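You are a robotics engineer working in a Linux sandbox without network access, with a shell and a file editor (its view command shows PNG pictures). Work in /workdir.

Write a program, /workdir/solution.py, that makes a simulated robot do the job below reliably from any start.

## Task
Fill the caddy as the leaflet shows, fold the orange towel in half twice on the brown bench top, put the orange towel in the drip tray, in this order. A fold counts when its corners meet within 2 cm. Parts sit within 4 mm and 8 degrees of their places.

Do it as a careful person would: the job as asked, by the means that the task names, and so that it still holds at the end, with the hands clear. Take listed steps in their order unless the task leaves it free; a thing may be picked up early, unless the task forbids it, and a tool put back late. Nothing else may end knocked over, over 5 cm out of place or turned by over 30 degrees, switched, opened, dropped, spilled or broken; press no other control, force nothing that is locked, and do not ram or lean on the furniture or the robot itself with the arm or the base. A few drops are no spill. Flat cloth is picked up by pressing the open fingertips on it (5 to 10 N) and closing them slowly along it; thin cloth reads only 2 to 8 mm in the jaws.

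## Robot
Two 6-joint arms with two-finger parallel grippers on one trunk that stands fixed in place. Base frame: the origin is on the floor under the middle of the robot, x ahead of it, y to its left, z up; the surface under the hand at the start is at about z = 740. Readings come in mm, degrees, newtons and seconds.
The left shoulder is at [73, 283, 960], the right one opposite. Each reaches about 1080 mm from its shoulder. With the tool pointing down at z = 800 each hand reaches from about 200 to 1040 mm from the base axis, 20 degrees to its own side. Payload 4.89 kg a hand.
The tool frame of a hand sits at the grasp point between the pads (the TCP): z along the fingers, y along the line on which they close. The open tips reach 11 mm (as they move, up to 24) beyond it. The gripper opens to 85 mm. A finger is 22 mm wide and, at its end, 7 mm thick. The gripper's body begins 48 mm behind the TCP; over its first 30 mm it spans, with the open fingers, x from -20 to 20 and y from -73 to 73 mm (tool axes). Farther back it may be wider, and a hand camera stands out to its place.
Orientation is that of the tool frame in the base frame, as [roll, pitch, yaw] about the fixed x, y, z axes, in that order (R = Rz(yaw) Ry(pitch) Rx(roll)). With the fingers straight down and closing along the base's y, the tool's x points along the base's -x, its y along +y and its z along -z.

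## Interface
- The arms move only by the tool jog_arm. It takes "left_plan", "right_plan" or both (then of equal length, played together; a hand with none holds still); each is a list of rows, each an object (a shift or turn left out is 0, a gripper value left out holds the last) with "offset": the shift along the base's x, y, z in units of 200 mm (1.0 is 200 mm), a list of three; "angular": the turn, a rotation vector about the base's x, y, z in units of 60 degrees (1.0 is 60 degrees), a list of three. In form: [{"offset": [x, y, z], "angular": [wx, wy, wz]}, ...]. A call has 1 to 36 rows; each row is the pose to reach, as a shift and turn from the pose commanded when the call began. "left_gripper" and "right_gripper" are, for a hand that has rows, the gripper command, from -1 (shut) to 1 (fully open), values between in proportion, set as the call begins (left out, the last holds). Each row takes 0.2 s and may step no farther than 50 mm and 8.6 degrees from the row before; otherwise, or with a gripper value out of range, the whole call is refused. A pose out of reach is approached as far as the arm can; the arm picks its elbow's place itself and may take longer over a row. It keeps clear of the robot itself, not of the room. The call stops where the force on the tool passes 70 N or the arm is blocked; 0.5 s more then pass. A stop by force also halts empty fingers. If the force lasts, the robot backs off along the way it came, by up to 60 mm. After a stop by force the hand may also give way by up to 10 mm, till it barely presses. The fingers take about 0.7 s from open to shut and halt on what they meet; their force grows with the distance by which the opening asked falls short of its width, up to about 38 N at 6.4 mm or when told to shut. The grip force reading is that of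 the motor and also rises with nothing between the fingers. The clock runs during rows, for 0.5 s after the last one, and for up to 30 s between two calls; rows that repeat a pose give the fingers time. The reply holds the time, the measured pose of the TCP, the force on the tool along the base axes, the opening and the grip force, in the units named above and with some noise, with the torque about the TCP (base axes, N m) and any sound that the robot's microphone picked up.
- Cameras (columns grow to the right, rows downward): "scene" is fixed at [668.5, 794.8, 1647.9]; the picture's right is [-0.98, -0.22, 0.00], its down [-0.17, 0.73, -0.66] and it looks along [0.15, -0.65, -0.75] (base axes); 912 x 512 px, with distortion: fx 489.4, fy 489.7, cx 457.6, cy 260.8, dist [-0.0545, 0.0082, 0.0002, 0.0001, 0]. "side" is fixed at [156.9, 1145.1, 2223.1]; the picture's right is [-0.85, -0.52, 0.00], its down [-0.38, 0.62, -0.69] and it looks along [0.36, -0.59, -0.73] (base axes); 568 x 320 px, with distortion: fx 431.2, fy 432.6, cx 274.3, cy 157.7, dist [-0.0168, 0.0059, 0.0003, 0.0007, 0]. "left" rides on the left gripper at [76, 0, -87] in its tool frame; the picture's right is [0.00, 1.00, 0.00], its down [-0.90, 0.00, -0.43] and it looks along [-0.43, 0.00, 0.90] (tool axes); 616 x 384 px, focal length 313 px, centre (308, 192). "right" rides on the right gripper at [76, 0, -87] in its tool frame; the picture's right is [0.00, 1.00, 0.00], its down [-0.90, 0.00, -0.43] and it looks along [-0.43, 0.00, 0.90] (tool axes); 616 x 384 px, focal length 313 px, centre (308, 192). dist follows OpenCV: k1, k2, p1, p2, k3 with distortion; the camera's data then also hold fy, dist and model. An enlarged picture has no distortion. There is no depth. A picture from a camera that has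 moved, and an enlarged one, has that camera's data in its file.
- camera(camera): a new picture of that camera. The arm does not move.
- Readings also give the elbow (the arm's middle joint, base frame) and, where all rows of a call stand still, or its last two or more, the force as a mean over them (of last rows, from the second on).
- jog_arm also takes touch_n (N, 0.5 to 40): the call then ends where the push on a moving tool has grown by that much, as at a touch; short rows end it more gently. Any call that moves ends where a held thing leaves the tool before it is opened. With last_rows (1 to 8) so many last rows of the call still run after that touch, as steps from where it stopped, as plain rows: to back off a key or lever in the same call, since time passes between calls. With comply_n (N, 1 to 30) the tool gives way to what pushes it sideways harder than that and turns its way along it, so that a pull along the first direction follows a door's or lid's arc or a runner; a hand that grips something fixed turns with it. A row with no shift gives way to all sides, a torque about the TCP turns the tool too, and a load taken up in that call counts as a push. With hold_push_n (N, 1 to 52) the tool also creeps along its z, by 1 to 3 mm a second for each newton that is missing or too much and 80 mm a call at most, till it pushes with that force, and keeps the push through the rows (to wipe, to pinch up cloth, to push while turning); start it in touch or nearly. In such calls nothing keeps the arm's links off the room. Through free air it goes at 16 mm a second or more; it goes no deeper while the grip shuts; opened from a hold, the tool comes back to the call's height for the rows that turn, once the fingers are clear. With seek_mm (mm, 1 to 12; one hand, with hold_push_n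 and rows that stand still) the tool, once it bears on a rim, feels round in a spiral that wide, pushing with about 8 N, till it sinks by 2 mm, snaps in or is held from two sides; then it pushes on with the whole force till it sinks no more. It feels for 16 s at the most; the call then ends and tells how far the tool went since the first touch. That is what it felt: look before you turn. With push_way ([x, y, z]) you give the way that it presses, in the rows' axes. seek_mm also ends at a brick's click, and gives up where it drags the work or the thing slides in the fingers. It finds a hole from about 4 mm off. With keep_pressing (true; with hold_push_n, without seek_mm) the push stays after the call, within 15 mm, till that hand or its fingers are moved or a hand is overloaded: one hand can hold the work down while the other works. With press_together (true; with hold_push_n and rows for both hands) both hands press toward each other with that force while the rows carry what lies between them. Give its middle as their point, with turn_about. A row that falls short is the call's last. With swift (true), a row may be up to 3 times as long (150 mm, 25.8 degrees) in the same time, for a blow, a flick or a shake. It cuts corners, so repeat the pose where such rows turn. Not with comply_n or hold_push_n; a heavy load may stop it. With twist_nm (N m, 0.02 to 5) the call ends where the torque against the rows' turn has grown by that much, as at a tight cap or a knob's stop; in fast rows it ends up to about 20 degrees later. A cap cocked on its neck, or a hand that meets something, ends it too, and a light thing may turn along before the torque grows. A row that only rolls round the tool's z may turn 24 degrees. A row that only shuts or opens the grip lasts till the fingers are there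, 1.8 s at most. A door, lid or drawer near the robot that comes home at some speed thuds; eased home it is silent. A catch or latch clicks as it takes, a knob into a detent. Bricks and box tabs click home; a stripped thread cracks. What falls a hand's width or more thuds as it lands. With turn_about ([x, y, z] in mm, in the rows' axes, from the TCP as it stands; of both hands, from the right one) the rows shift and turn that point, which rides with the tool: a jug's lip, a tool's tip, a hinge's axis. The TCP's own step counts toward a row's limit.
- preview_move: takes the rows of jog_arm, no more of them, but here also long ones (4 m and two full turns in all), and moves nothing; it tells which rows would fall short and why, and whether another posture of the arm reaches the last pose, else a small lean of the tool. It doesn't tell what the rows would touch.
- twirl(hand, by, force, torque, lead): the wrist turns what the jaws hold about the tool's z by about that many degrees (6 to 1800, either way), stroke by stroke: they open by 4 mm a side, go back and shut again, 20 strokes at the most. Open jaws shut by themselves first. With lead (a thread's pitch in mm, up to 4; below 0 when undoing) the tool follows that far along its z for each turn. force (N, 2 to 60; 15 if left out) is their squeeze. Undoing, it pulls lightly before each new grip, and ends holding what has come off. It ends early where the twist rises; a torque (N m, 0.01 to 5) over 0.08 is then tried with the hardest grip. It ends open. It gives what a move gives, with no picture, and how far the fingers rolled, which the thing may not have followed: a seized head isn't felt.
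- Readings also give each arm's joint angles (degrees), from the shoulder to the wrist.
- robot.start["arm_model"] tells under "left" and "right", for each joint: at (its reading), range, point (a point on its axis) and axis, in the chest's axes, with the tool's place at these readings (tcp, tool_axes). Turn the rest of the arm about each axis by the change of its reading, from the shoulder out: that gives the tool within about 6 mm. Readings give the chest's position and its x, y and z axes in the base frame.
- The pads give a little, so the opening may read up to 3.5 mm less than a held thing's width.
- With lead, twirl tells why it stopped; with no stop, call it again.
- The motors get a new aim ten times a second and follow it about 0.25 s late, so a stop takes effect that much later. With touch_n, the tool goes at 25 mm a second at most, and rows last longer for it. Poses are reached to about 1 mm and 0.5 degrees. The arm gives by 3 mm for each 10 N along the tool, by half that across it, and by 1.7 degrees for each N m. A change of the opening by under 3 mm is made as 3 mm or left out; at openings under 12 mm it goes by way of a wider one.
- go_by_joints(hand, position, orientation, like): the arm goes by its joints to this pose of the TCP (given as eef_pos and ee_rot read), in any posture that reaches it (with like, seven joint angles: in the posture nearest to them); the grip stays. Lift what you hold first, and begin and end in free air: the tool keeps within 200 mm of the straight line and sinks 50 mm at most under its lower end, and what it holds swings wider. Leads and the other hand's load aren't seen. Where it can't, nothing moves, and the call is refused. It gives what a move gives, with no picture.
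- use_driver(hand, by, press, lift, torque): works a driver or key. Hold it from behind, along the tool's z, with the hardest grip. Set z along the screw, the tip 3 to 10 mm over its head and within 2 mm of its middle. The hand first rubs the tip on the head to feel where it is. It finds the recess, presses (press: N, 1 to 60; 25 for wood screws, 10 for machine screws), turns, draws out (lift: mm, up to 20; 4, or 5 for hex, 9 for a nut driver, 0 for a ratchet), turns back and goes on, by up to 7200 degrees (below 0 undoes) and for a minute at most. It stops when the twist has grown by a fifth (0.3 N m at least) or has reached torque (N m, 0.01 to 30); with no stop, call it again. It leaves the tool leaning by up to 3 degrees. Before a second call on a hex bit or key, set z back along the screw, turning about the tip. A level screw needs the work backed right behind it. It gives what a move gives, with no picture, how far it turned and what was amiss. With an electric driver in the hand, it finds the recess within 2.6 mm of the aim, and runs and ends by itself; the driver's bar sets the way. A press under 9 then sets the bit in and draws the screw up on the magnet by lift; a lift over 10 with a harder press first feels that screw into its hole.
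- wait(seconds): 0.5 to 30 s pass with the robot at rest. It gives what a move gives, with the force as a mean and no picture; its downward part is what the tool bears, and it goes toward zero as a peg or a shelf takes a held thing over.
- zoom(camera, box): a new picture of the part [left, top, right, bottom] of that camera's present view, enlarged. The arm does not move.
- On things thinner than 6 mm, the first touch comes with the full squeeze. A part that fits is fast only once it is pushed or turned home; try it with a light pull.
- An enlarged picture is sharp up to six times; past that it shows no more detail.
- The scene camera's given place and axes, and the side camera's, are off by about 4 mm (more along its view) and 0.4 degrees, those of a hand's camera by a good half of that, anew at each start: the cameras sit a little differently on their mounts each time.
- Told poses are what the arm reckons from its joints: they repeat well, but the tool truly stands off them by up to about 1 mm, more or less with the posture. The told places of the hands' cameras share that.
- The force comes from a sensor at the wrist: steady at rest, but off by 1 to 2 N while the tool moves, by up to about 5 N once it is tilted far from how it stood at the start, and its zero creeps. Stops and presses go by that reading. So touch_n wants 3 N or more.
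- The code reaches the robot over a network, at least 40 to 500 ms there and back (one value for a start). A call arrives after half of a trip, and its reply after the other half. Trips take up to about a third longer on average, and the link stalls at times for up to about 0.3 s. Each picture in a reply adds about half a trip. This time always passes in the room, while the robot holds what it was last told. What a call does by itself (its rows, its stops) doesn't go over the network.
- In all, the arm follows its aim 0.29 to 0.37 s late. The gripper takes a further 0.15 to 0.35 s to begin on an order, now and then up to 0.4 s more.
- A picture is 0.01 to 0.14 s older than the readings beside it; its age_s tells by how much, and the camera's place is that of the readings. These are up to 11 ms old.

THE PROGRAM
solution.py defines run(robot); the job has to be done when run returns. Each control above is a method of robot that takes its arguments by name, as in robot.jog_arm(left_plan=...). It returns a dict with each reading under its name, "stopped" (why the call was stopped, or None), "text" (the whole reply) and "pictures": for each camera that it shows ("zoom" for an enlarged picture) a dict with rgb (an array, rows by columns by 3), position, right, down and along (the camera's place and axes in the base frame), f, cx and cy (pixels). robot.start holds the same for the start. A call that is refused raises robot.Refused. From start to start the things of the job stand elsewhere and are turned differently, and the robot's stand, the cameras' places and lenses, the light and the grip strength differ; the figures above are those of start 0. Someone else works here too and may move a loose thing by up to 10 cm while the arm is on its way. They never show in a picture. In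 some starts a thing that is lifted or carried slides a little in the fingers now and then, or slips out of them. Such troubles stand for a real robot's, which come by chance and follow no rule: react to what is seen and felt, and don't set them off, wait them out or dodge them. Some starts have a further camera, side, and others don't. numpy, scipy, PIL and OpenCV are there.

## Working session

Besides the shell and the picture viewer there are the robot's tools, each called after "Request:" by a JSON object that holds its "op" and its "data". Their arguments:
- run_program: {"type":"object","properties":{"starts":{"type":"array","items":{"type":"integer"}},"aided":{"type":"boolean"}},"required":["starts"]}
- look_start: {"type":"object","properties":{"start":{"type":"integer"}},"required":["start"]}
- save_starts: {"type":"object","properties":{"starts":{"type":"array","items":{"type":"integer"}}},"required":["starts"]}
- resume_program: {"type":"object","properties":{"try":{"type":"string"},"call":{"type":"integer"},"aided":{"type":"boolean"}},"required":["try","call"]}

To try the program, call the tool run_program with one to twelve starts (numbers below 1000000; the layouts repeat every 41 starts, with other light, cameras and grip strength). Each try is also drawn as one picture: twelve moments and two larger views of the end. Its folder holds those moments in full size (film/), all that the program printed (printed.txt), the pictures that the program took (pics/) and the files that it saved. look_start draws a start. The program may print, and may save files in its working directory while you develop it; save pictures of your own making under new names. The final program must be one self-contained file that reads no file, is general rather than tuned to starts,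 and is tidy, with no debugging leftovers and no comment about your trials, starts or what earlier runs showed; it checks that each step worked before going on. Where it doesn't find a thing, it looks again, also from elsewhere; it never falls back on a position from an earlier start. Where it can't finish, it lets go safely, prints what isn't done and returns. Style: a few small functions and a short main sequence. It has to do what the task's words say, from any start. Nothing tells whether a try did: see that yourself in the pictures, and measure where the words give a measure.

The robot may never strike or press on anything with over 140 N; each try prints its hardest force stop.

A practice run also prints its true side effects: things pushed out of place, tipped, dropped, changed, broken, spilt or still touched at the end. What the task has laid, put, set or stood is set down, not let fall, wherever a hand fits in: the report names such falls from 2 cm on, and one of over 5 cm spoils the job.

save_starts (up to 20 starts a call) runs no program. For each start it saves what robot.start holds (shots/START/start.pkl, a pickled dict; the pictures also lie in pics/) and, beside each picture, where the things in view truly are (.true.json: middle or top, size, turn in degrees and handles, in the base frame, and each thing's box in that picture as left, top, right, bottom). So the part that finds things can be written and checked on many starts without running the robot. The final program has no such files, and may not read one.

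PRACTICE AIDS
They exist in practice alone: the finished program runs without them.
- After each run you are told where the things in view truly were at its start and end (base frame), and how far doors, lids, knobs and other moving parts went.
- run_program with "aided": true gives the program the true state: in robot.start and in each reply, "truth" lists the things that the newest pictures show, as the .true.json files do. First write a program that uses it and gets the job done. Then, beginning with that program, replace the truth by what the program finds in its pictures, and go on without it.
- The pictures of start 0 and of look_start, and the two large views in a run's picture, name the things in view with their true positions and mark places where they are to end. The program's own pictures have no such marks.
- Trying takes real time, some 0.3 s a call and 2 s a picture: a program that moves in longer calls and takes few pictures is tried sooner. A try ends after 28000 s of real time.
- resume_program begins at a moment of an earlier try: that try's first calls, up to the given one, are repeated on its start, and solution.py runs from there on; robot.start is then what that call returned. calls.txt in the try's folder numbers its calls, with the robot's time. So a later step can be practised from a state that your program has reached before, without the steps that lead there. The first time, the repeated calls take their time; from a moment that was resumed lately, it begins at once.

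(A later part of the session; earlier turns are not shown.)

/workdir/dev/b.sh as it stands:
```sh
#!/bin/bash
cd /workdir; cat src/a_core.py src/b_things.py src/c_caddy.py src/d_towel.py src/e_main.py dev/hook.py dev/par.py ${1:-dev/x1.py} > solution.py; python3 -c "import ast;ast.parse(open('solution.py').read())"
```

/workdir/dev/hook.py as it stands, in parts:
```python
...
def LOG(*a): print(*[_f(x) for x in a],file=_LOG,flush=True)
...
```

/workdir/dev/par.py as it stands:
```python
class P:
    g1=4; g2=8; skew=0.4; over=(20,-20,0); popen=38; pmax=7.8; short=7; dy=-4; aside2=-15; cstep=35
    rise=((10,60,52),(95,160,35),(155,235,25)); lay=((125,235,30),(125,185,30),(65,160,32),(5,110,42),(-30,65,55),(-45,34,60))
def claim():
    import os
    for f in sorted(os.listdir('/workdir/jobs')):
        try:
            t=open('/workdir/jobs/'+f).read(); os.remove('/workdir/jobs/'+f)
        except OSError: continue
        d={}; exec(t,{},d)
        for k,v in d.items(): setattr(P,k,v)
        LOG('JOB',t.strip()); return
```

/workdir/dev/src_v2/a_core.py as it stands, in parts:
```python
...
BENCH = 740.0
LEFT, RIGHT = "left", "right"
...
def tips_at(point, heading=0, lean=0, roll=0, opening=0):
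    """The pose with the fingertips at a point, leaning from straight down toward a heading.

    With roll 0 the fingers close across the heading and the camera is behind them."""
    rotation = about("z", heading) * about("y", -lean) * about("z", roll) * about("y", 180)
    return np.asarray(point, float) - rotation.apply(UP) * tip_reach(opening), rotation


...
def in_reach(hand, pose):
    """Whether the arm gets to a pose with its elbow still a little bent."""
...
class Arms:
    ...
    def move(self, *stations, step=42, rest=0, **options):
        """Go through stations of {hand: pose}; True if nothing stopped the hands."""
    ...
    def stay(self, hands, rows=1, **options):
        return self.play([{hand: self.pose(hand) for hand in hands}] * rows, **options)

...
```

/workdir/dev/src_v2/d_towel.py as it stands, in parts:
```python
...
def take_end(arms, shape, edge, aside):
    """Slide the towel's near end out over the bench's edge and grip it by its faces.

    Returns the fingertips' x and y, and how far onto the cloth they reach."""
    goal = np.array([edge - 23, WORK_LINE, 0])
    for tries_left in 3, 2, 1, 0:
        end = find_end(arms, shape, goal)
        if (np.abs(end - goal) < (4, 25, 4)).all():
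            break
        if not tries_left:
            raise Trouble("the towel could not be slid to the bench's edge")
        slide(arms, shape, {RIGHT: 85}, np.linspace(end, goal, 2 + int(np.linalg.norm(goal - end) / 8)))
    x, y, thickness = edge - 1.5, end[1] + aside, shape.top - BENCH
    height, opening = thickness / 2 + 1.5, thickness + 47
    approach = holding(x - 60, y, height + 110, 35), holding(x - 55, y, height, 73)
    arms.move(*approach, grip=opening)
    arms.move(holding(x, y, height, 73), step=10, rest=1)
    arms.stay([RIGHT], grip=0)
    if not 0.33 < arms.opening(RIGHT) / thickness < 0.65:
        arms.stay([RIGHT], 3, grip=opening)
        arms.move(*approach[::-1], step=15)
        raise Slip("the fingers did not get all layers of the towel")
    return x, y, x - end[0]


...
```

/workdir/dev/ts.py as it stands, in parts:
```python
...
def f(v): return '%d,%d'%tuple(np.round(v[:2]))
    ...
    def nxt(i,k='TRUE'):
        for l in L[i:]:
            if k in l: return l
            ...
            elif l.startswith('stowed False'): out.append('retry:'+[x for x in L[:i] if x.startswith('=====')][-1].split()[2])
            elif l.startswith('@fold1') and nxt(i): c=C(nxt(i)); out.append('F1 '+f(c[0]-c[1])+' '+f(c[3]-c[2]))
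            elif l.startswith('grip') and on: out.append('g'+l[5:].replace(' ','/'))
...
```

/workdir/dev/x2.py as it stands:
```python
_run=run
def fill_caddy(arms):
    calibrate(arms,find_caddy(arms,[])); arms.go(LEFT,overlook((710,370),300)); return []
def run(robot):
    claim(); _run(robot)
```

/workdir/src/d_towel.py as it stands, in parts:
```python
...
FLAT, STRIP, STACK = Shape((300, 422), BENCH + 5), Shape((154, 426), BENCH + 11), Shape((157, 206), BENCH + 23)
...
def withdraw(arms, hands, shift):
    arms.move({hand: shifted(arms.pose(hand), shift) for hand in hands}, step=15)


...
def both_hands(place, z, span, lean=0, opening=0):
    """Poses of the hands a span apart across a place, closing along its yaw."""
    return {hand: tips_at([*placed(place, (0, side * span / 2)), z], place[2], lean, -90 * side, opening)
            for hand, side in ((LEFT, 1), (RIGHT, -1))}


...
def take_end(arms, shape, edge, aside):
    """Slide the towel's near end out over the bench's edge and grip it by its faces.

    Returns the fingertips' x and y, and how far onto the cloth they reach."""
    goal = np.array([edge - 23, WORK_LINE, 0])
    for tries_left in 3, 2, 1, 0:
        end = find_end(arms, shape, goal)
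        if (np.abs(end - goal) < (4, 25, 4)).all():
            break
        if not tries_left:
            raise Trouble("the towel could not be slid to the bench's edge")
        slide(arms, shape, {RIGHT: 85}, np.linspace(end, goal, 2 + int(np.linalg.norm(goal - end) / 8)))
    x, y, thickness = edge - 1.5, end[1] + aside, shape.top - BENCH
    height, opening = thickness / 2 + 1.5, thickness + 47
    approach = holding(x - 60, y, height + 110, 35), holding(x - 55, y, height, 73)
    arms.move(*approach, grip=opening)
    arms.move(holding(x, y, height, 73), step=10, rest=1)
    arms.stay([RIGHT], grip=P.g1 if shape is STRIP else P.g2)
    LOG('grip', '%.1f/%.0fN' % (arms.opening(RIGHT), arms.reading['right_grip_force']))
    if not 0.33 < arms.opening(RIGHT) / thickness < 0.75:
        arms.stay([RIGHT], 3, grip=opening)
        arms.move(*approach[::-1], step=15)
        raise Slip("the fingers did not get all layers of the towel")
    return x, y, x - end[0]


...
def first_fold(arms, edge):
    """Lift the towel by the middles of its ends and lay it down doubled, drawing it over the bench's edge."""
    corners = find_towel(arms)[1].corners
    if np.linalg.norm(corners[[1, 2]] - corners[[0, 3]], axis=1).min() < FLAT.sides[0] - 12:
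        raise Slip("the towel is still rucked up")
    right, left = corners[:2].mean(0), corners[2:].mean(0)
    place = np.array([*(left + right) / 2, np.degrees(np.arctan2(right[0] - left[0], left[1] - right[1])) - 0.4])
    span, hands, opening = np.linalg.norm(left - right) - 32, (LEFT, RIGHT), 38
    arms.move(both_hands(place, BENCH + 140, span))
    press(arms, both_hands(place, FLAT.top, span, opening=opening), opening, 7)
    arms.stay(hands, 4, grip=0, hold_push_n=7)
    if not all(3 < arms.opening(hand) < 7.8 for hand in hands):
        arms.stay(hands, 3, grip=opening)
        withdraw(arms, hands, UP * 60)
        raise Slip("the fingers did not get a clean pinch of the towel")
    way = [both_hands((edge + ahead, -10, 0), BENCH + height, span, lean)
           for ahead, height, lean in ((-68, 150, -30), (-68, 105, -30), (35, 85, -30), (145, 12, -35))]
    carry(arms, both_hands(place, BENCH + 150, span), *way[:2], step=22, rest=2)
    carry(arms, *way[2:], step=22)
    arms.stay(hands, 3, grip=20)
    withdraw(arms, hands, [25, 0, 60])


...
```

Request:
{"op": "run_program", "data": {"starts": [177,139,149,166,135,175,173,152], "aided": true}}

```text
start 177: the program ran to its end; ended at 208 s after 100 calls; force stops 0; side effects: none; picture: runs/115_start177/film.png
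truly, at the start (base frame, mm): mains filter middle [913.0, 262.0, 767.0], turned -87.0 degrees; grease tub middle [871.0, 525.0, 759.0], turned -106.0 degrees; blanking cap middle [848.0, 233.0, 750.0], turned -74.0 degrees; door catch middle [902.0, 346.0, 754.0], turned -75.0 degrees; sealed bearing middle [841.0, 348.0, 747.0], turned -82.0 degrees; thermostat middle [955.0, 501.0, 755.0], turned -69.0 degrees; tape reel middle [971.0, 369.0, 748.0], turned -74.0 degrees; motor brush middle [867.0, 439.0, 754.0], turned -102.0 degrees; orange towel middle [805.0, -15.0, 744.0], its own corners [[671.0, -225.0, 743.0], [944.0, -225.0, 743.0], [953.0, 192.0, 743.0], [657.0, 194.0, 744.0]], 99% lying open; brown bench top top [960.0, 0.0, 740.0], turned -90.0 degrees; drip top [783.0, -401.0, 744.0], turned -78.0 degrees; spares caddy middle [710.0, 370.0, 748.0], turned -90.0 degrees; drip tray middle [783.0, -401.0, 752.0], turned -78.0 degrees
truly, at the end (base frame, mm): mains filter middle [913.0, 262.0, 767.0], turned -87.0 degrees; grease tub middle [871.0, 525.0, 759.0], turned -106.0 degrees; blanking cap middle [848.0, 233.0, 750.0], turned -74.0 degrees; door catch middle [902.0, 346.0, 754.0], turned -75.0 degrees; sealed bearing middle [841.0, 348.0, 747.0], turned -82.0 degrees; thermostat middle [955.0, 501.0, 755.0], turned -69.0 degrees; tape reel middle [971.0, 369.0, 748.0], turned -74.0 degrees; motor brush middle [867.0, 439.0, 754.0], turned -102.0 degrees; orange towel middle [815.0, -407.0, 755.0], its own corners [[730.0, -494.0, 747.0], [721.0, -490.0, 752.0], [722.0, -487.0, 759.0], [739.0, -492.0, 766.0]], 27% lying open; brown bench top top [960.0, 0.0, 740.0], turned -90.0 degrees; drip top [783.0, -401.0, 744.0], turned -78.0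 degrees; drip tray middle [783.0, -401.0, 752.0], turned -78.0 degrees; spares caddy middle [710.0, 370.0, 748.0], turned -90.0 degrees
The caddy is filled and the folded towel lies in the tray.

start 139: the program ran to its end; ended at 239 s after 94 calls; force stops 0; side effects: none; picture: runs/115_start139/film.png
truly, at the start (base frame, mm): mains filter middle [899.0, 216.0, 767.0], turned -72.0 degrees; grease tub middle [847.0, 492.0, 759.0], turned -71.0 degrees; blanking cap middle [876.0, 280.0, 750.0], turned -80.0 degrees; door catch middle [1008.0, 267.0, 754.0], turned -76.0 degrees; sealed bearing middle [852.0, 347.0, 747.0], turned -70.0 degrees; thermostat middle [1008.0, 364.0, 755.0], turned -81.0 degrees; tape reel middle [916.0, 422.0, 748.0], turned -90.0 degrees; motor brush middle [952.0, 325.0, 754.0], turned -100.0 degrees; orange towel middle [805.0, -15.0, 744.0], its own corners [[671.0, -225.0, 743.0], [944.0, -225.0, 743.0], [953.0, 192.0, 743.0], [657.0, 194.0, 744.0]], 99% lying open; brown bench top top [960.0, 0.0, 740.0], turned -90.0 degrees; drip top [824.0, -403.0, 744.0], turned -107.0 degrees; spares caddy middle [710.0, 370.0, 748.0], turned -90.0 degrees
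truly, at the end (base frame, mm): mains filter middle [899.0, 216.0, 767.0], turned -72.0 degrees; grease tub middle [847.0, 492.0, 759.0], turned -71.0 degrees; blanking cap middle [876.0, 280.0, 750.0], turned -80.0 degrees; door catch middle [1008.0, 267.0, 754.0], turned -76.0 degrees; sealed bearing middle [852.0, 347.0, 747.0], turned -70.0 degrees; thermostat middle [1008.0, 364.0, 755.0], turned -81.0 degrees; tape reel middle [916.0, 422.0, 748.0], turned -90.0 degrees; motor brush middle [952.0, 325.0, 754.0], turned -100.0 degrees; orange towel middle [850.0, -420.0, 756.0], its own corners [[736.0, -461.0, 747.0], [728.0, -453.0, 752.0], [733.0, -451.0, 759.0], [743.0, -462.0, 766.0]], 27% lying open; brown bench top top [960.0, 0.0, 740.0], turned -90.0 degrees; drip top [824.0, -403.0, 744.0], turned -107.0 degrees; drip tray middle [824.0, -403.0, 752.0], turned -107.0 degrees; spares caddy middle [710.0, 370.0, 748.0], turned -90.0 degrees
The caddy is filled and the folded towel lies in the tray.

start 149: the program ran to its end; ended at 197 s after 94 calls; force stops 0; side effects: none; picture: runs/115_start149/film.png
truly, at the start (base frame, mm): mains filter middle [991.0, 190.0, 767.0], turned -110.0 degrees; grease tub middle [871.0, 504.0, 759.0], turned -60.0 degrees; blanking cap middle [832.0, 266.0, 750.0], turned -104.0 degrees; door catch middle [964.0, 254.0, 754.0], turned -52.0 degrees; sealed bearing middle [870.0, 342.0, 747.0], turned -73.0 degrees; thermostat middle [943.0, 524.0, 755.0], turned -93.0 degrees; tape reel middle [984.0, 458.0, 748.0], turned -101.0 degrees; motor brush middle [921.0, 423.0, 754.0], turned -78.0 degrees; orange towel middle [805.0, -15.0, 744.0], its own corners [[671.0, -225.0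, 743.0], [944.0, -225.0, 743.0], [953.0, 192.0, 743.0], [657.0, 194.0, 744.0]], 99% lying open; brown bench top top [960.0, 0.0, 740.0], turned -90.0 degrees; drip top [825.0, -419.0, 744.0], turned -76.0 degrees; spares caddy middle [710.0, 370.0, 748.0], turned -90.0 degrees
truly, at the end (base frame, mm): mains filter middle [991.0, 190.0, 767.0], turned -110.0 degrees; grease tub middle [871.0, 504.0, 759.0], turned -60.0 degrees; blanking cap middle [832.0, 266.0, 750.0], turned -104.0 degrees; door catch middle [964.0, 254.0, 754.0], turned -52.0 degrees; sealed bearing middle [870.0, 342.0, 747.0], turned -73.0 degrees; thermostat middle [943.0, 524.0, 755.0], turned -93.0 degrees; tape reel middle [984.0, 458.0, 748.0], turned -101.0 degrees; motor brush middle [921.0, 423.0, 754.0], turned -78.0 degrees; orange towel middle [858.0, -421.0, 756.0], its own corners [[772.0, -507.0, 747.0], [768.0, -507.0, 753.0], [768.0, -503.0, 759.0], [785.0, -507.0, 766.0]], 26% lying open; brown bench top top [960.0, 0.0, 740.0], turned -90.0 degrees; drip top [825.0, -419.0, 744.0], turned -76.0 degrees; drip tray middle [825.0, -419.0, 752.0], turned -76.0 degrees; spares caddy middle [710.0, 370.0, 748.0], turned -90.0 degrees
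The caddy is filled and the folded towel lies in the tray.

start 166: the program ran to its end; ended at 211 s after 94 calls; force stops 0; side effects: none; picture: runs/115_start166/film.png
truly, at the start (base frame, mm): mains filter middle [871.0, 218.0, 767.0], turned -57.0 degrees; grease tub middle [856.0, 482.0, 759.0], turned -77.0 degrees; blanking cap middle [942.0, 262.0, 750.0], turned -57.0 degrees; door catch middle [1003.0, 261.0, 754.0], turned -66.0 degrees; sealed bearing middle [852.0, 337.0, 747.0], turned -75.0 degrees; thermostat middle [1011.0, 439.0, 755.0], turned -83.0 degrees; tape reel middle [931.0, 340.0, 748.0], turned -81.0 degrees; motor brush middle [896.0, 409.0, 754.0], turned -99.0 degrees; orange towel middle [805.0, -15.0, 744.0], its own corners [[671.0, -225.0, 743.0], [944.0, -225.0, 743.0], [953.0, 192.0, 743.0], [657.0, 194.0, 744.0]], 99% lying open; brown bench top top [960.0, 0.0, 740.0], turned -90.0 degrees; drip top [850.0, -425.0, 744.0], turned -69.0 degrees; spares caddy middle [710.0, 370.0, 748.0], turned -90.0 degrees; drip tray middle [850.0, -425.0, 752.0], turned -69.0 degrees
truly, at the end (base frame, mm): mains filter middle [871.0, 218.0, 767.0], turned -57.0 degrees; grease tub middle [856.0, 482.0, 759.0], turned -77.0 degrees; blanking cap middle [942.0, 262.0, 750.0], turned -57.0 degrees; door catch middle [1003.0, 261.0, 754.0], turned -66.0 degrees; sealed bearing middle [852.0, 337.0, 747.0], turned -75.0 degrees; thermostat middle [1011.0, 439.0, 755.0], turned -83.0 degrees; tape reel middle [931.0, 340.0, 748.0], turned -81.0 degrees; motor brush middle [896.0, 409.0, 754.0], turned -99.0 degrees; orange towel middle [876.0, -422.0, 755.0], its own corners [[799.0, -515.0, 747.0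], [797.0, -521.0, 753.0], [799.0, -519.0, 759.0], [818.0, -519.0, 766.0]], 27% lying open; brown bench top top [960.0, 0.0, 740.0], turned -90.0 degrees; drip top [850.0, -425.0, 744.0], turned -69.0 degrees; drip tray middle [850.0, -425.0, 752.0], turned -69.0 degrees; spares caddy middle [710.0, 370.0, 748.0], turned -90.0 degrees
The caddy is filled and the folded towel lies in the tray.

start 135: the program ran to its end; ended at 220 s after 94 calls; force stops 0; side effects: none; picture: runs/115_start135/film.png
truly, at the start (base frame, mm): mains filter middle [935.0, 248.0, 767.0], turned -50.0 degrees; grease tub middle [850.0, 507.0, 759.0], turned -89.0 degrees; blanking cap middle [845.0, 281.0, 750.0], turned -83.0 degrees; door catch middle [937.0, 321.0, 754.0], turned -82.0 degrees; sealed bearing middle [843.0, 349.0, 747.0], turned -67.0 degrees; thermostat middle [1050.0, 487.0, 755.0], turned -91.0 degrees; tape reel middle [989.0, 395.0, 748.0], turned -101.0 degrees; motor brush middle [840.0, 449.0, 754.0], turned -99.0 degrees; orange towel middle [805.0, -15.0, 744.0], its own corners [[671.0, -225.0, 743.0], [944.0, -225.0, 743.0], [953.0, 192.0, 743.0], [657.0, 194.0, 744.0]], 99% lying open; brown bench top top [960.0, 0.0, 740.0], turned -90.0 degrees; drip top [898.0, -391.0, 744.0], turned -77.0 degrees; spares caddy middle [710.0, 370.0, 748.0], turned -90.0 degrees
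truly, at the end (base frame, mm): mains filter middle [935.0, 248.0, 767.0], turned -50.0 degrees; grease tub middle [850.0, 507.0, 759.0], turned -89.0 degrees; blanking cap middle [845.0, 281.0, 750.0], turned -83.0 degrees; door catch middle [937.0, 321.0, 754.0], turned -82.0 degrees; sealed bearing middle [843.0, 349.0, 747.0], turned -67.0 degrees; thermostat middle [1050.0, 487.0, 755.0], turned -91.0 degrees; tape reel middle [989.0, 395.0, 748.0], turned -101.0 degrees; motor brush middle [840.0, 449.0, 754.0], turned -99.0 degrees; orange towel middle [926.0, -392.0, 755.0], its own corners [[835.0, -474.0, 747.0], [834.0, -476.0, 753.0], [836.0, -476.0, 759.0], [854.0, -480.0, 766.0]], 27% lying open; brown bench top top [960.0, 0.0, 740.0], turned -90.0 degrees; drip top [898.0, -391.0, 744.0], turned -77.0 degrees; spares caddy middle [710.0, 370.0, 748.0], turned -90.0 degrees; drip tray middle [898.0, -391.0, 752.0], turned -77.0 degrees
The caddy is filled and the folded towel lies in the tray.

start 175: the program ran to its end; ended at 230 s after 94 calls; force stops 0; side effects: none; picture: runs/115_start175/film.png
truly, at the start (base frame, mm): mains filter middle [926.0, 250.0, 767.0], turned -71.0 degrees; grease tub middle [873.0, 541.0, 759.0], turned -91.0 degrees; blanking cap middle [852.0, 268.0, 750.0], turned -107.0 degrees; door catch middle [996.0, 236.0, 754.0], turned -105.0 degrees; sealed bearing middle [837.0, 348.0, 747.0], turned -96.0 degrees; thermostat middle [930.0, 487.0, 755.0], turned -86.0 degrees; tape reel middle [984.0, 371.0, 748.0], turned -74.0 degrees; motor brush middle [873.0, 468.0, 754.0], turned -57.0 degrees; orange towel middle [805.0, -15.0, 744.0], its own corners [[671.0, -225.0, 743.0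], [944.0, -225.0, 743.0], [953.0, 192.0, 743.0], [657.0, 194.0, 744.0]], 99% lying open; brown bench top top [960.0, 0.0, 740.0], turned -90.0 degrees; drip top [857.0, -420.0, 744.0], turned -76.0 degrees; spares caddy middle [710.0, 370.0, 748.0], turned -90.0 degrees; drip tray middle [857.0, -420.0, 752.0], turned -76.0 degrees
truly, at the end (base frame, mm): mains filter middle [926.0, 250.0, 767.0], turned -71.0 degrees; grease tub middle [873.0, 541.0, 759.0], turned -91.0 degrees; blanking cap middle [852.0, 268.0, 750.0], turned -107.0 degrees; door catch middle [996.0, 236.0, 754.0], turned -105.0 degrees; sealed bearing middle [837.0, 348.0, 747.0], turned -96.0 degrees; thermostat middle [930.0, 487.0, 755.0], turned -86.0 degrees; tape reel middle [984.0, 371.0, 748.0], turned -74.0 degrees; motor brush middle [873.0, 468.0, 754.0], turned -57.0 degrees; orange towel middle [885.0, -422.0, 756.0], its own corners [[801.0, -510.0, 747.0], [790.0, -505.0, 752.0], [794.0, -501.0, 759.0], [808.0, -507.0, 766.0]], 26% lying open; brown bench top top [960.0, 0.0, 740.0], turned -90.0 degrees; drip top [857.0, -420.0, 744.0], turned -76.0 degrees; drip tray middle [857.0, -420.0, 752.0], turned -76.0 degrees; spares caddy middle [710.0, 370.0, 748.0], turned -90.0 degrees
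The caddy is filled and the folded towel lies in the tray.

start 173: the program ran to its end; ended at 221 s after 98 calls; force stops 0; side effects: none; picture: runs/115_start173/film.png
truly, at the start (base frame, mm): mains filter middle [967.0, 231.0, 767.0], turned -54.0 degrees; grease tub middle [878.0, 500.0, 759.0], turned -78.0 degrees; blanking cap middle [834.0, 274.0, 750.0], turned -89.0 degrees; door catch middle [921.0, 302.0, 754.0], turned -110.0 degrees; sealed bearing middle [857.0, 334.0, 747.0], turned -85.0 degrees; thermostat middle [954.0, 514.0, 755.0], turned -97.0 degrees; tape reel middle [948.0, 384.0, 748.0], turned -107.0 degrees; motor brush middle [835.0, 410.0, 754.0], turned -71.0 degrees; orange towel middle [805.0, -15.0, 744.0], its own corners [[671.0, -225.0, 743.0], [944.0, -225.0, 743.0], [953.0, 192.0, 743.0], [657.0, 194.0, 744.0]], 99% lying open; brown bench top top [960.0, 0.0, 740.0], turned -90.0 degrees; drip top [820.0, -398.0, 744.0], turned -79.0 degrees; spares caddy middle [710.0, 370.0, 748.0], turned -90.0 degrees; drip tray middle [820.0, -398.0, 752.0], turned -79.0 degrees
truly, at the end (base frame, mm): mains filter middle [967.0, 231.0, 767.0], turned -54.0 degrees; grease tub middle [878.0, 500.0, 759.0], turned -78.0 degrees; blanking cap middle [834.0, 274.0, 750.0], turned -89.0 degrees; door catch middle [921.0, 302.0, 754.0], turned -110.0 degrees; sealed bearing middle [857.0, 334.0, 747.0], turned -85.0 degrees; thermostat middle [954.0, 514.0, 755.0], turned -97.0 degrees; tape reel middle [948.0, 384.0, 748.0], turned -107.0 degrees; motor brush middle [835.0, 410.0, 754.0], turned -71.0 degrees; orange towel middle [847.0, -397.0, 756.0], its own corners [[757.0, -477.0, 747.0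], [752.0, -477.0, 753.0], [753.0, -476.0, 759.0], [765.0, -479.0, 765.0]], 26% lying open; brown bench top top [960.0, 0.0, 740.0], turned -90.0 degrees; drip top [820.0, -398.0, 744.0], turned -79.0 degrees; drip tray middle [820.0, -398.0, 752.0], turned -79.0 degrees; spares caddy middle [710.0, 370.0, 748.0], turned -90.0 degrees
The caddy is filled and the folded towel lies in the tray.

start 152: the program ran to its end; ended at 215 s after 108 calls; force stops 0; side effects: none; picture: runs/115_start152/film.png
truly, at the start (base frame, mm): mains filter middle [835.0, 226.0, 767.0], turned -102.0 degrees; grease tub middle [843.0, 518.0, 759.0], turned -97.0 degrees; blanking cap middle [909.0, 233.0, 750.0], turned -86.0 degrees; door catch middle [979.0, 335.0, 754.0], turned -92.0 degrees; sealed bearing middle [846.0, 346.0, 747.0], turned -75.0 degrees; thermostat middle [991.0, 510.0, 755.0], turned -86.0 degrees; tape reel middle [955.0, 409.0, 748.0], turned -103.0 degrees; motor brush middle [930.0, 307.0, 754.0], turned -108.0 degrees; orange towel middle [805.0, -15.0, 744.0], its own corners [[671.0, -225.0, 743.0], [944.0, -225.0, 743.0], [953.0, 192.0, 743.0], [657.0, 194.0, 744.0]], 99% lying open; brown bench top top [960.0, 0.0, 740.0], turned -90.0 degrees; drip top [884.0, -426.0, 744.0], turned -81.0 degrees; spares caddy middle [710.0, 370.0, 748.0], turned -90.0 degrees
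truly, at the end (base frame, mm): mains filter middle [835.0, 226.0, 767.0], turned -102.0 degrees; grease tub middle [843.0, 518.0, 759.0], turned -97.0 degrees; blanking cap middle [909.0, 233.0, 750.0], turned -86.0 degrees; door catch middle [979.0, 335.0, 754.0], turned -92.0 degrees; sealed bearing middle [846.0, 346.0, 747.0], turned -75.0 degrees; thermostat middle [991.0, 510.0, 755.0], turned -86.0 degrees; tape reel middle [955.0, 409.0, 748.0], turned -103.0 degrees; motor brush middle [930.0, 307.0, 754.0], turned -108.0 degrees; orange towel middle [916.0, -426.0, 755.0], its own corners [[827.0, -507.0, 747.0], [825.0, -509.0, 753.0], [822.0, -504.0, 759.0], [837.0, -508.0, 766.0]], 26% lying open; brown bench top top [960.0, 0.0, 740.0], turned -90.0 degrees; drip top [884.0, -426.0, 744.0], turned -81.0 degrees; spares caddy middle [710.0, 370.0, 748.0], turned -90.0 degrees; drip tray middle [884.0, -426.0, 752.0], turned -81.0 degrees
The caddy is filled and the folded towel lies in the tray.
```

```bash
cd /workdir; python3 dev/ts.py
```

```text
115_start135 g2=10;g1=4.5 g5.1/3.9 F1 -1,0 -2,-1 e g6.9/9N | F2 -1,0 -9,6 2,-3 (14) e e g12.0/7N | TR -1,-2 1,-2 17,-10 (20) top772
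115_start139 g2=8 g4.8/4.5 F1 -1,0 -2,-1 e g6.1/10N | F2 -6,5 -6,11 -3,3 (13) e e g10.9/16N | TR -10,5 -6,9 7,1 (17) top778
115_start149 g2=10;g1=4.5 g4.9/4.3 F1 0,-1 -3,-2 e g6.7/7N | F2 -1,1 -8,7 3,1 (13) e e g11.9/8N | TR -4,1 -3,5 13,-3 (17) top784
115_start152 g2=8 g4.0/4.0 F1 0,-1 -2,-1 e g5.0/35N | F2 -1,0 -9,6 -4,-1 (11) e e g10.8/16N | TR -2,-2 -4,4 10,-3 (16) top772
115_start166 g2=8 g4.7/4.3 F1 0,-1 -1,-1 e g6.1/18N | F2 0,-5 -6,-1 2,-6 (9) e e g11.5/9N | TR -4,-5 -1,-4 16,-11 (21) top772
115_start173 g2=10;g1=4.5 g4.9/4.3 F1 0,0 -2,-1 e g7.2/6N | F2 -2,2 -9,6 -6,0 (11) e e g12.4/6N | TR -5,1 -4,2 7,-3 (13) top772
115_start175 g2=10;g1=4.5 g4.3/4.3 F1 -1,1 -2,0 e g6.9/6N | F2 -5,5 -6,11 -6,3 (13) e e g12.9/7N | TR -10,7 -5,10 8,1 (18) top779
115_start177 g2=8 g4.0/4.0 F1 -2,0 -1,-1 e g4.8/31N | F2 -5,6 -7,11 -2,2 (13) e e g10.8/16N | TR -8,6 -6,8 9,0 (18) top777
```

```bash
cd /workdir; python3 - <<'F'
s=open('src/d_towel.py').read()
s=s.replace('''    arms.stay([RIGHT], grip=P.g1 if shape is STRIP else P.g2)
    LOG('grip', '%.1f/%.0fN' % (arms.opening(RIGHT), arms.reading['right_grip_force']))
    if not 0.33 < arms.opening(RIGHT) / thickness < 0.75:''','''    arms.stay([RIGHT], grip=0)
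    if not 0.33 < arms.opening(RIGHT) / thickness < 0.65:''')
s=s.replace('''    span, hands, opening = np.linalg.norm(left - right) - 32, (LEFT, RIGHT), 38
''','''    place[0] += P.shift
    span, hands, opening = np.linalg.norm(left - right) - 32, (LEFT, RIGHT), 38
''')
s=s.replace('''    withdraw(arms, hands, [25, 0, 60])
''','''    if P.stroke:
        arms.move(*[both_hands((edge + ahead, -10, 0), BENCH + height, span, lean) for ahead, height, lean in P.stroke], step=12)
    else:
        withdraw(arms, hands, [25, 0, 60])
''')
open('src/d_towel.py','w').write(s)
s=open('dev/par.py').read().replace('g1=4; g2=8; ','shift=0; stroke=None; '); open('dev/par.py','w').write(s)
s=open('dev/ts.py').read().replace("f(c[3]-c[2]))","f(c[3]-c[2])+' top'+nxt(i).split('top')[1].split()[0])"); open('dev/ts.py','w').write(s)
F
python3 - <<'F'
exec(open('/workdir/src/a_core.py').read())
for x,lean in ((734,-35),(734,-40),(734,-45),(734,-50),(765,-35),(765,-30),(775,-30),(775,-25)):
    print(x,lean,[in_reach(h,tips_at([x,-10+s*195,755],0,lean,-90*s)) for h,s in ((LEFT,1),(RIGHT,-1))])
F
dev/b.sh dev/x2.py; S="stroke=((172,16,-28),(180,70,-22))"; dev/q.sh "shift=-2" "shift=-2;$S" "shift=-3.5" "shift=-3.5;$S" "shift=-2" "shift=-2;$S" "shift=-3.5" "shift=-3.5;$S"
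```

```text
734 -35 [np.True_, np.True_]
734 -40 [np.True_, np.True_]
734 -45 [np.False_, np.False_]
734 -50 [np.False_, np.False_]
765 -35 [np.True_, np.True_]
765 -30 [np.True_, np.True_]
775 -30 [np.True_, np.True_]
775 -25 [np.True_, np.True_]
```

Request:
{"op": "run_program", "data": {"starts": [177,139,149,164,135,175,167,176], "aided": true}}

```text
start 177: the program ran to its end; ended at 271 s after 128 calls; force stops 0; side effects: none; picture: runs/116_start177/film.png
truly, at the start (base frame, mm): mains filter middle [913.0, 262.0, 767.0], turned -87.0 degrees; grease tub middle [871.0, 525.0, 759.0], turned -106.0 degrees; blanking cap middle [848.0, 233.0, 750.0], turned -74.0 degrees; door catch middle [902.0, 346.0, 754.0], turned -75.0 degrees; sealed bearing middle [841.0, 348.0, 747.0], turned -82.0 degrees; thermostat middle [955.0, 501.0, 755.0], turned -69.0 degrees; tape reel middle [971.0, 369.0, 748.0], turned -74.0 degrees; motor brush middle [867.0, 439.0, 754.0], turned -102.0 degrees; orange towel middle [805.0, -15.0, 744.0], its own corners [[671.0, -225.0, 743.0], [944.0, -225.0, 743.0], [953.0, 192.0, 743.0], [657.0, 194.0, 744.0]], 99% lying open; brown bench top top [960.0, 0.0, 740.0], turned -90.0 degrees; drip top [783.0, -401.0, 744.0], turned -78.0 degrees; spares caddy middle [710.0, 370.0, 748.0], turned -90.0 degrees; drip tray middle [783.0, -401.0, 752.0], turned -78.0 degrees
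truly, at the end (base frame, mm): mains filter middle [913.0, 262.0, 767.0], turned -87.0 degrees; grease tub middle [871.0, 525.0, 759.0], turned -106.0 degrees; blanking cap middle [848.0, 233.0, 750.0], turned -74.0 degrees; door catch middle [902.0, 346.0, 754.0], turned -75.0 degrees; sealed bearing middle [841.0, 348.0, 747.0], turned -82.0 degrees; thermostat middle [955.0, 501.0, 755.0], turned -69.0 degrees; tape reel middle [971.0, 369.0, 748.0], turned -74.0 degrees; motor brush middle [867.0, 439.0, 754.0], turned -102.0 degrees; orange towel middle [816.0, -404.0, 755.0], its own corners [[731.0, -488.0, 747.0], [728.0, -491.0, 753.0], [725.0, -490.0, 759.0], [738.0, -483.0, 765.0]], 27% lying open; brown bench top top [960.0, 0.0, 740.0], turned -90.0 degrees; drip top [783.0, -401.0, 744.0], turned -78.0 degrees; drip tray middle [783.0, -401.0, 752.0], turned -78.0 degrees; spares caddy middle [710.0, 370.0, 748.0], turned -90.0 degrees
The caddy is filled and the folded towel lies in the tray.

start 139: the program ran to its end; ended at 238 s after 94 calls; force stops 0; side effects: none; picture: runs/116_start139/film.png
truly, at the start (base frame, mm): mains filter middle [899.0, 216.0, 767.0], turned -72.0 degrees; grease tub middle [847.0, 492.0, 759.0], turned -71.0 degrees; blanking cap middle [876.0, 280.0, 750.0], turned -80.0 degrees; door catch middle [1008.0, 267.0, 754.0], turned -76.0 degrees; sealed bearing middle [852.0, 347.0, 747.0], turned -70.0 degrees; thermostat middle [1008.0, 364.0, 755.0], turned -81.0 degrees; tape reel middle [916.0, 422.0, 748.0], turned -90.0 degrees; motor brush middle [952.0, 325.0, 754.0], turned -100.0 degrees; orange towel middle [805.0, -15.0, 744.0], its own corners [[671.0, -225.0, 743.0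], [944.0, -225.0, 743.0], [953.0, 192.0, 743.0], [657.0, 194.0, 744.0]], 99% lying open; brown bench top top [960.0, 0.0, 740.0], turned -90.0 degrees; drip top [824.0, -403.0, 744.0], turned -107.0 degrees; spares caddy middle [710.0, 370.0, 748.0], turned -90.0 degrees
truly, at the end (base frame, mm): mains filter middle [899.0, 216.0, 767.0], turned -72.0 degrees; grease tub middle [847.0, 492.0, 759.0], turned -71.0 degrees; blanking cap middle [876.0, 280.0, 750.0], turned -80.0 degrees; door catch middle [1008.0, 267.0, 754.0], turned -76.0 degrees; sealed bearing middle [852.0, 347.0, 747.0], turned -70.0 degrees; thermostat middle [1008.0, 364.0, 755.0], turned -81.0 degrees; tape reel middle [916.0, 422.0, 748.0], turned -90.0 degrees; motor brush middle [952.0, 325.0, 754.0], turned -100.0 degrees; orange towel middle [849.0, -425.0, 755.0], its own corners [[735.0, -462.0, 747.0], [730.0, -455.0, 752.0], [729.0, -455.0, 759.0], [742.0, -465.0, 766.0]], 27% lying open; brown bench top top [960.0, 0.0, 740.0], turned -90.0 degrees; drip top [824.0, -403.0, 744.0], turned -107.0 degrees; drip tray middle [824.0, -403.0, 752.0], turned -107.0 degrees; spares caddy middle [710.0, 370.0, 748.0], turned -90.0 degrees
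The caddy is filled and the folded towel lies in the tray.

start 149: the program ran to its end; ended at 197 s after 94 calls; force stops 0; side effects: none; picture: runs/116_start149/film.png
truly, at the start (base frame, mm): mains filter middle [991.0, 190.0, 767.0], turned -110.0 degrees; grease tub middle [871.0, 504.0, 759.0], turned -60.0 degrees; blanking cap middle [832.0, 266.0, 750.0], turned -104.0 degrees; door catch middle [964.0, 254.0, 754.0], turned -52.0 degrees; sealed bearing middle [870.0, 342.0, 747.0], turned -73.0 degrees; thermostat middle [943.0, 524.0, 755.0], turned -93.0 degrees; tape reel middle [984.0, 458.0, 748.0], turned -101.0 degrees; motor brush middle [921.0, 423.0, 754.0], turned -78.0 degrees; orange towel middle [805.0, -15.0, 744.0], its own corners [[671.0, -225.0, 743.0], [944.0, -225.0, 743.0], [953.0, 192.0, 743.0], [657.0, 194.0, 744.0]], 99% lying open; brown bench top top [960.0, 0.0, 740.0], turned -90.0 degrees; drip top [825.0, -419.0, 744.0], turned -76.0 degrees; spares caddy middle [710.0, 370.0, 748.0], turned -90.0 degrees
truly, at the end (base frame, mm): mains filter middle [991.0, 190.0, 767.0], turned -110.0 degrees; grease tub middle [871.0, 504.0, 759.0], turned -60.0 degrees; blanking cap middle [832.0, 266.0, 750.0], turned -104.0 degrees; door catch middle [964.0, 254.0, 754.0], turned -52.0 degrees; sealed bearing middle [870.0, 342.0, 747.0], turned -73.0 degrees; thermostat middle [943.0, 524.0, 755.0], turned -93.0 degrees; tape reel middle [984.0, 458.0, 748.0], turned -101.0 degrees; motor brush middle [921.0, 423.0, 754.0], turned -78.0 degrees; orange towel middle [852.0, -421.0, 755.0], its own corners [[770.0, -509.0, 747.0], [764.0, -508.0, 752.0], [763.0, -506.0, 759.0], [782.0, -510.0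, 766.0]], 27% lying open; brown bench top top [960.0, 0.0, 740.0], turned -90.0 degrees; drip top [825.0, -419.0, 744.0], turned -76.0 degrees; drip tray middle [825.0, -419.0, 752.0], turned -76.0 degrees; spares caddy middle [710.0, 370.0, 748.0], turned -90.0 degrees
The caddy is filled and the folded towel lies in the tray.

start 164: the program ran to its end; ended at 221 s after 98 calls; force stops 0; side effects: none; picture: runs/116_start164/film.png
truly, at the start (base frame, mm): mains filter middle [948.0, 212.0, 767.0], turned -92.0 degrees; grease tub middle [856.0, 494.0, 759.0], turned -75.0 degrees; blanking cap middle [892.0, 255.0, 750.0], turned -63.0 degrees; door catch middle [957.0, 272.0, 754.0], turned -80.0 degrees; sealed bearing middle [873.0, 339.0, 747.0], turned -87.0 degrees; thermostat middle [926.0, 515.0, 755.0], turned -87.0 degrees; tape reel middle [983.0, 448.0, 748.0], turned -86.0 degrees; motor brush middle [933.0, 344.0, 754.0], turned -79.0 degrees; orange towel middle [805.0, -15.0, 744.0], its own corners [[671.0, -225.0, 743.0], [944.0, -225.0, 743.0], [953.0, 192.0, 743.0], [657.0, 194.0, 744.0]], 99% lying open; brown bench top top [960.0, 0.0, 740.0], turned -90.0 degrees; drip top [861.0, -369.0, 744.0], turned -89.0 degrees; spares caddy middle [710.0, 370.0, 748.0], turned -90.0 degrees
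truly, at the end (base frame, mm): mains filter middle [948.0, 212.0, 767.0], turned -92.0 degrees; grease tub middle [856.0, 494.0, 759.0], turned -75.0 degrees; blanking cap middle [892.0, 255.0, 750.0], turned -63.0 degrees; door catch middle [957.0, 272.0, 754.0], turned -80.0 degrees; sealed bearing middle [873.0, 339.0, 747.0], turned -87.0 degrees; thermostat middle [926.0, 515.0, 755.0], turned -87.0 degrees; tape reel middle [983.0, 448.0, 748.0], turned -86.0 degrees; motor brush middle [933.0, 344.0, 754.0], turned -79.0 degrees; orange towel middle [885.0, -376.0, 755.0], its own corners [[788.0, -446.0, 747.0], [780.0, -443.0, 752.0], [781.0, -441.0, 759.0], [793.0, -446.0, 766.0]], 27% lying open; brown bench top top [960.0, 0.0, 740.0], turned -90.0 degrees; drip top [861.0, -369.0, 744.0], turned -89.0 degrees; drip tray middle [861.0, -369.0, 752.0], turned -89.0 degrees; spares caddy middle [710.0, 370.0, 748.0], turned -90.0 degrees
The caddy is filled and the folded towel lies in the tray.

start 135: the program ran to its end; ended at 221 s after 98 calls; force stops 0; side effects: none; picture: runs/116_start135/film.png
truly, at the start (base frame, mm): mains filter middle [935.0, 248.0, 767.0], turned -50.0 degrees; grease tub middle [850.0, 507.0, 759.0], turned -89.0 degrees; blanking cap middle [845.0, 281.0, 750.0], turned -83.0 degrees; door catch middle [937.0, 321.0, 754.0], turned -82.0 degrees; sealed bearing middle [843.0, 349.0, 747.0], turned -67.0 degrees; thermostat middle [1050.0, 487.0, 755.0], turned -91.0 degrees; tape reel middle [989.0, 395.0, 748.0], turned -101.0 degrees; motor brush middle [840.0, 449.0, 754.0], turned -99.0 degrees; orange towel middle [805.0, -15.0, 744.0], its own corners [[671.0, -225.0, 743.0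], [944.0, -225.0, 743.0], [953.0, 192.0, 743.0], [657.0, 194.0, 744.0]], 99% lying open; brown bench top top [960.0, 0.0, 740.0], turned -90.0 degrees; drip top [898.0, -391.0, 744.0], turned -77.0 degrees; spares caddy middle [710.0, 370.0, 748.0], turned -90.0 degrees
truly, at the end (base frame, mm): mains filter middle [935.0, 248.0, 767.0], turned -50.0 degrees; grease tub middle [850.0, 507.0, 759.0], turned -89.0 degrees; blanking cap middle [845.0, 281.0, 750.0], turned -83.0 degrees; door catch middle [937.0, 321.0, 754.0], turned -82.0 degrees; sealed bearing middle [843.0, 349.0, 747.0], turned -67.0 degrees; thermostat middle [1050.0, 487.0, 755.0], turned -91.0 degrees; tape reel middle [989.0, 395.0, 748.0], turned -101.0 degrees; motor brush middle [840.0, 449.0, 754.0], turned -99.0 degrees; orange towel middle [930.0, -394.0, 756.0], its own corners [[840.0, -476.0, 747.0], [836.0, -473.0, 753.0], [837.0, -473.0, 759.0], [851.0, -477.0, 766.0]], 26% lying open; brown bench top top [960.0, 0.0, 740.0], turned -90.0 degrees; drip top [898.0, -391.0, 744.0], turned -77.0 degrees; spares caddy middle [710.0, 370.0, 748.0], turned -90.0 degrees; drip tray middle [898.0, -391.0, 752.0], turned -77.0 degrees
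The caddy is filled and the folded towel lies in the tray.

start 175: the program ran to its end; ended at 230 s after 94 calls; force stops 0; side effects: none; picture: runs/116_start175/film.png
truly, at the start (base frame, mm): mains filter middle [926.0, 250.0, 767.0], turned -71.0 degrees; grease tub middle [873.0, 541.0, 759.0], turned -91.0 degrees; blanking cap middle [852.0, 268.0, 750.0], turned -107.0 degrees; door catch middle [996.0, 236.0, 754.0], turned -105.0 degrees; sealed bearing middle [837.0, 348.0, 747.0], turned -96.0 degrees; thermostat middle [930.0, 487.0, 755.0], turned -86.0 degrees; tape reel middle [984.0, 371.0, 748.0], turned -74.0 degrees; motor brush middle [873.0, 468.0, 754.0], turned -57.0 degrees; orange towel middle [805.0, -15.0, 744.0], its own corners [[671.0, -225.0, 743.0], [944.0, -225.0, 743.0], [953.0, 192.0, 743.0], [657.0, 194.0, 744.0]], 99% lying open; brown bench top top [960.0, 0.0, 740.0], turned -90.0 degrees; drip top [857.0, -420.0, 744.0], turned -76.0 degrees; spares caddy middle [710.0, 370.0, 748.0], turned -90.0 degrees; drip tray middle [857.0, -420.0, 752.0], turned -76.0 degrees
truly, at the end (base frame, mm): mains filter middle [926.0, 250.0, 767.0], turned -71.0 degrees; grease tub middle [873.0, 541.0, 759.0], turned -91.0 degrees; blanking cap middle [852.0, 268.0, 750.0], turned -107.0 degrees; door catch middle [996.0, 236.0, 754.0], turned -105.0 degrees; sealed bearing middle [837.0, 348.0, 747.0], turned -96.0 degrees; thermostat middle [930.0, 487.0, 755.0], turned -86.0 degrees; tape reel middle [984.0, 371.0, 748.0], turned -74.0 degrees; motor brush middle [873.0, 468.0, 754.0], turned -57.0 degrees; orange towel middle [887.0, -423.0, 758.0], its own corners [[805.0, -511.0, 747.0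], [808.0, -508.0, 753.0], [810.0, -509.0, 759.0], [811.0, -512.0, 765.0]], 26% lying open; brown bench top top [960.0, 0.0, 740.0], turned -90.0 degrees; drip top [857.0, -420.0, 744.0], turned -76.0 degrees; drip tray middle [857.0, -420.0, 752.0], turned -76.0 degrees; spares caddy middle [710.0, 370.0, 748.0], turned -90.0 degrees
The caddy is filled and the folded towel lies in the tray.

start 167: the program ran to its end; ended at 231 s after 113 calls; force stops 0; side effects: none; picture: runs/116_start167/film.png
truly, at the start (base frame, mm): mains filter middle [1014.0, 225.0, 767.0], turned -74.0 degrees; grease tub middle [875.0, 498.0, 759.0], turned -72.0 degrees; blanking cap middle [872.0, 220.0, 750.0], turned -103.0 degrees; door catch middle [935.0, 240.0, 754.0], turned -97.0 degrees; sealed bearing middle [849.0, 332.0, 747.0], turned -89.0 degrees; thermostat middle [1054.0, 509.0, 755.0], turned -103.0 degrees; tape reel middle [951.0, 389.0, 748.0], turned -46.0 degrees; motor brush middle [843.0, 426.0, 754.0], turned -60.0 degrees; orange towel middle [805.0, -15.0, 744.0], its own corners [[671.0, -225.0, 743.0], [944.0, -225.0, 743.0], [953.0, 192.0, 743.0], [657.0, 194.0, 744.0]], 99% lying open; brown bench top top [960.0, 0.0, 740.0], turned -90.0 degrees; drip top [890.0, -392.0, 744.0], turned -112.0 degrees; spares caddy middle [710.0, 370.0, 748.0], turned -90.0 degrees
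truly, at the end (base frame, mm): mains filter middle [1014.0, 225.0, 767.0], turned -74.0 degrees; grease tub middle [875.0, 498.0, 759.0], turned -72.0 degrees; blanking cap middle [872.0, 220.0, 750.0], turned -103.0 degrees; door catch middle [935.0, 240.0, 754.0], turned -97.0 degrees; sealed bearing middle [849.0, 332.0, 747.0], turned -89.0 degrees; thermostat middle [1054.0, 509.0, 755.0], turned -103.0 degrees; tape reel middle [951.0, 389.0, 748.0], turned -46.0 degrees; motor brush middle [843.0, 426.0, 754.0], turned -60.0 degrees; orange towel middle [910.0, -407.0, 756.0], its own corners [[793.0, -432.0, 747.0], [789.0, -430.0, 753.0], [789.0, -428.0, 759.0], [799.0, -438.0, 766.0]], 26% lying open; brown bench top top [960.0, 0.0, 740.0], turned -90.0 degrees; drip top [890.0, -392.0, 744.0], turned -112.0 degrees; spares caddy middle [710.0, 370.0, 748.0], turned -90.0 degrees; drip tray middle [890.0, -392.0, 752.0], turned -112.0 degrees
The caddy is filled and the folded towel lies in the tray.

start 176: the program ran to its end; ended at 203 s after 94 calls; force stops 0; side effects: none; picture: runs/116_start176/film.png
truly, at the start (base frame, mm): mains filter middle [935.0, 248.0, 767.0], turned -50.0 degrees; grease tub middle [850.0, 507.0, 759.0], turned -89.0 degrees; blanking cap middle [845.0, 281.0, 750.0], turned -83.0 degrees; door catch middle [937.0, 321.0, 754.0], turned -82.0 degrees; sealed bearing middle [843.0, 349.0, 747.0], turned -67.0 degrees; thermostat middle [1050.0, 487.0, 755.0], turned -91.0 degrees; tape reel middle [989.0, 395.0, 748.0], turned -101.0 degrees; motor brush middle [840.0, 449.0, 754.0], turned -99.0 degrees; orange towel middle [805.0, -15.0, 744.0], its own corners [[671.0, -225.0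, 743.0], [944.0, -225.0, 743.0], [953.0, 192.0, 743.0], [657.0, 194.0, 744.0]], 99% lying open; brown bench top top [960.0, 0.0, 740.0], turned -90.0 degrees; drip top [898.0, -391.0, 744.0], turned -77.0 degrees; spares caddy middle [710.0, 370.0, 748.0], turned -90.0 degrees
truly, at the end (base frame, mm): mains filter middle [935.0, 248.0, 767.0], turned -50.0 degrees; grease tub middle [850.0, 507.0, 759.0], turned -89.0 degrees; blanking cap middle [845.0, 281.0, 750.0], turned -83.0 degrees; door catch middle [937.0, 321.0, 754.0], turned -82.0 degrees; sealed bearing middle [843.0, 349.0, 747.0], turned -67.0 degrees; thermostat middle [1050.0, 487.0, 755.0], turned -91.0 degrees; tape reel middle [989.0, 395.0, 748.0], turned -101.0 degrees; motor brush middle [840.0, 449.0, 754.0], turned -99.0 degrees; orange towel middle [925.0, -397.0, 756.0], its own corners [[848.0, -487.0, 747.0], [836.0, -482.0, 752.0], [837.0, -484.0, 759.0], [843.0, -478.0, 765.0]], 26% lying open; brown bench top top [960.0, 0.0, 740.0], turned -90.0 degrees; drip top [898.0, -391.0, 744.0], turned -77.0 degrees; spares caddy middle [710.0, 370.0, 748.0], turned -90.0 degrees; drip tray middle [898.0, -391.0, 752.0], turned -77.0 degrees
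The caddy is filled and the folded towel lies in the tray.
```

```bash
cd /workdir; python3 dev/ts.py | sed 's/stroke=[^ ]*/S/'
```

```text
116_start135 shift=-2 g3.9/3.6 F1 -6,-1 -1,-1 top768 e g5.1 | F2 -3,6 -10,8 -8,3 (13) e e g8.7 | TR -3,4 -2,4 11,-3 (16) top772
116_start139 shift=-3.5;S g3.8/4.5 F1 -1,0 1,-1 top762 e g5.1 | F2 -8,6 -11,7 -4,2 (13) e e g9.6 | TR -7,5 -8,5 8,-1 (16) top775
116_start149 shift=-3.5 g4.9/6.7 F1 -2,-4 0,-3 top756 e g5.5 | F2 -2,3 -10,7 0,-1 (13) e e g10.4 | TR -6,2 -6,5 11,-4 (19) top774
116_start164 shift=-2;S g4.5/3.8 F1 -1,2 0,1 top763 e g5.2 | F2 -4,3 -9,7 -9,3 (11) e e g9.4 | TR -8,3 -7,5 5,0 (13) top772
116_start167 shift=-2;S g4.4/4.4 F1 1,-1 -2,-1 top763 e g5.5 | F2 -2,2 -8,5 -4,0 (9) e e e g9.9 | TR -4,0 -5,2 8,-3 (14) top773
116_start175 shift=-2 g5.0/4.3 F1 -1,2 0,1 top763 e g5.6 | F2 -12,9 -11,10 -12,6 (15) e e g9.9 | TR 4,2 5,1 6,-2 (6) top780
116_start176 shift=-3.5 g3.8/3.8 F1 4,2 14,1 top761 e g4.9 | F2 -9,8 -13,9 -17,16 (23) e e g8.8 | TR -11,7 -10,5 -3,10 (13) top782
116_start177 shift=-3.5;S g1.2/4.4 {! first_fold the fingers did not get a clean pinch of the towel} g4.4/7.6 F1 9,-5 12,-5 top767 e e g4.8 | F2 -2,-1 -13,2 -7,8 (13) e e g8.4 | TR -4,-2 -6,-1 8,3 (15) top776
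```

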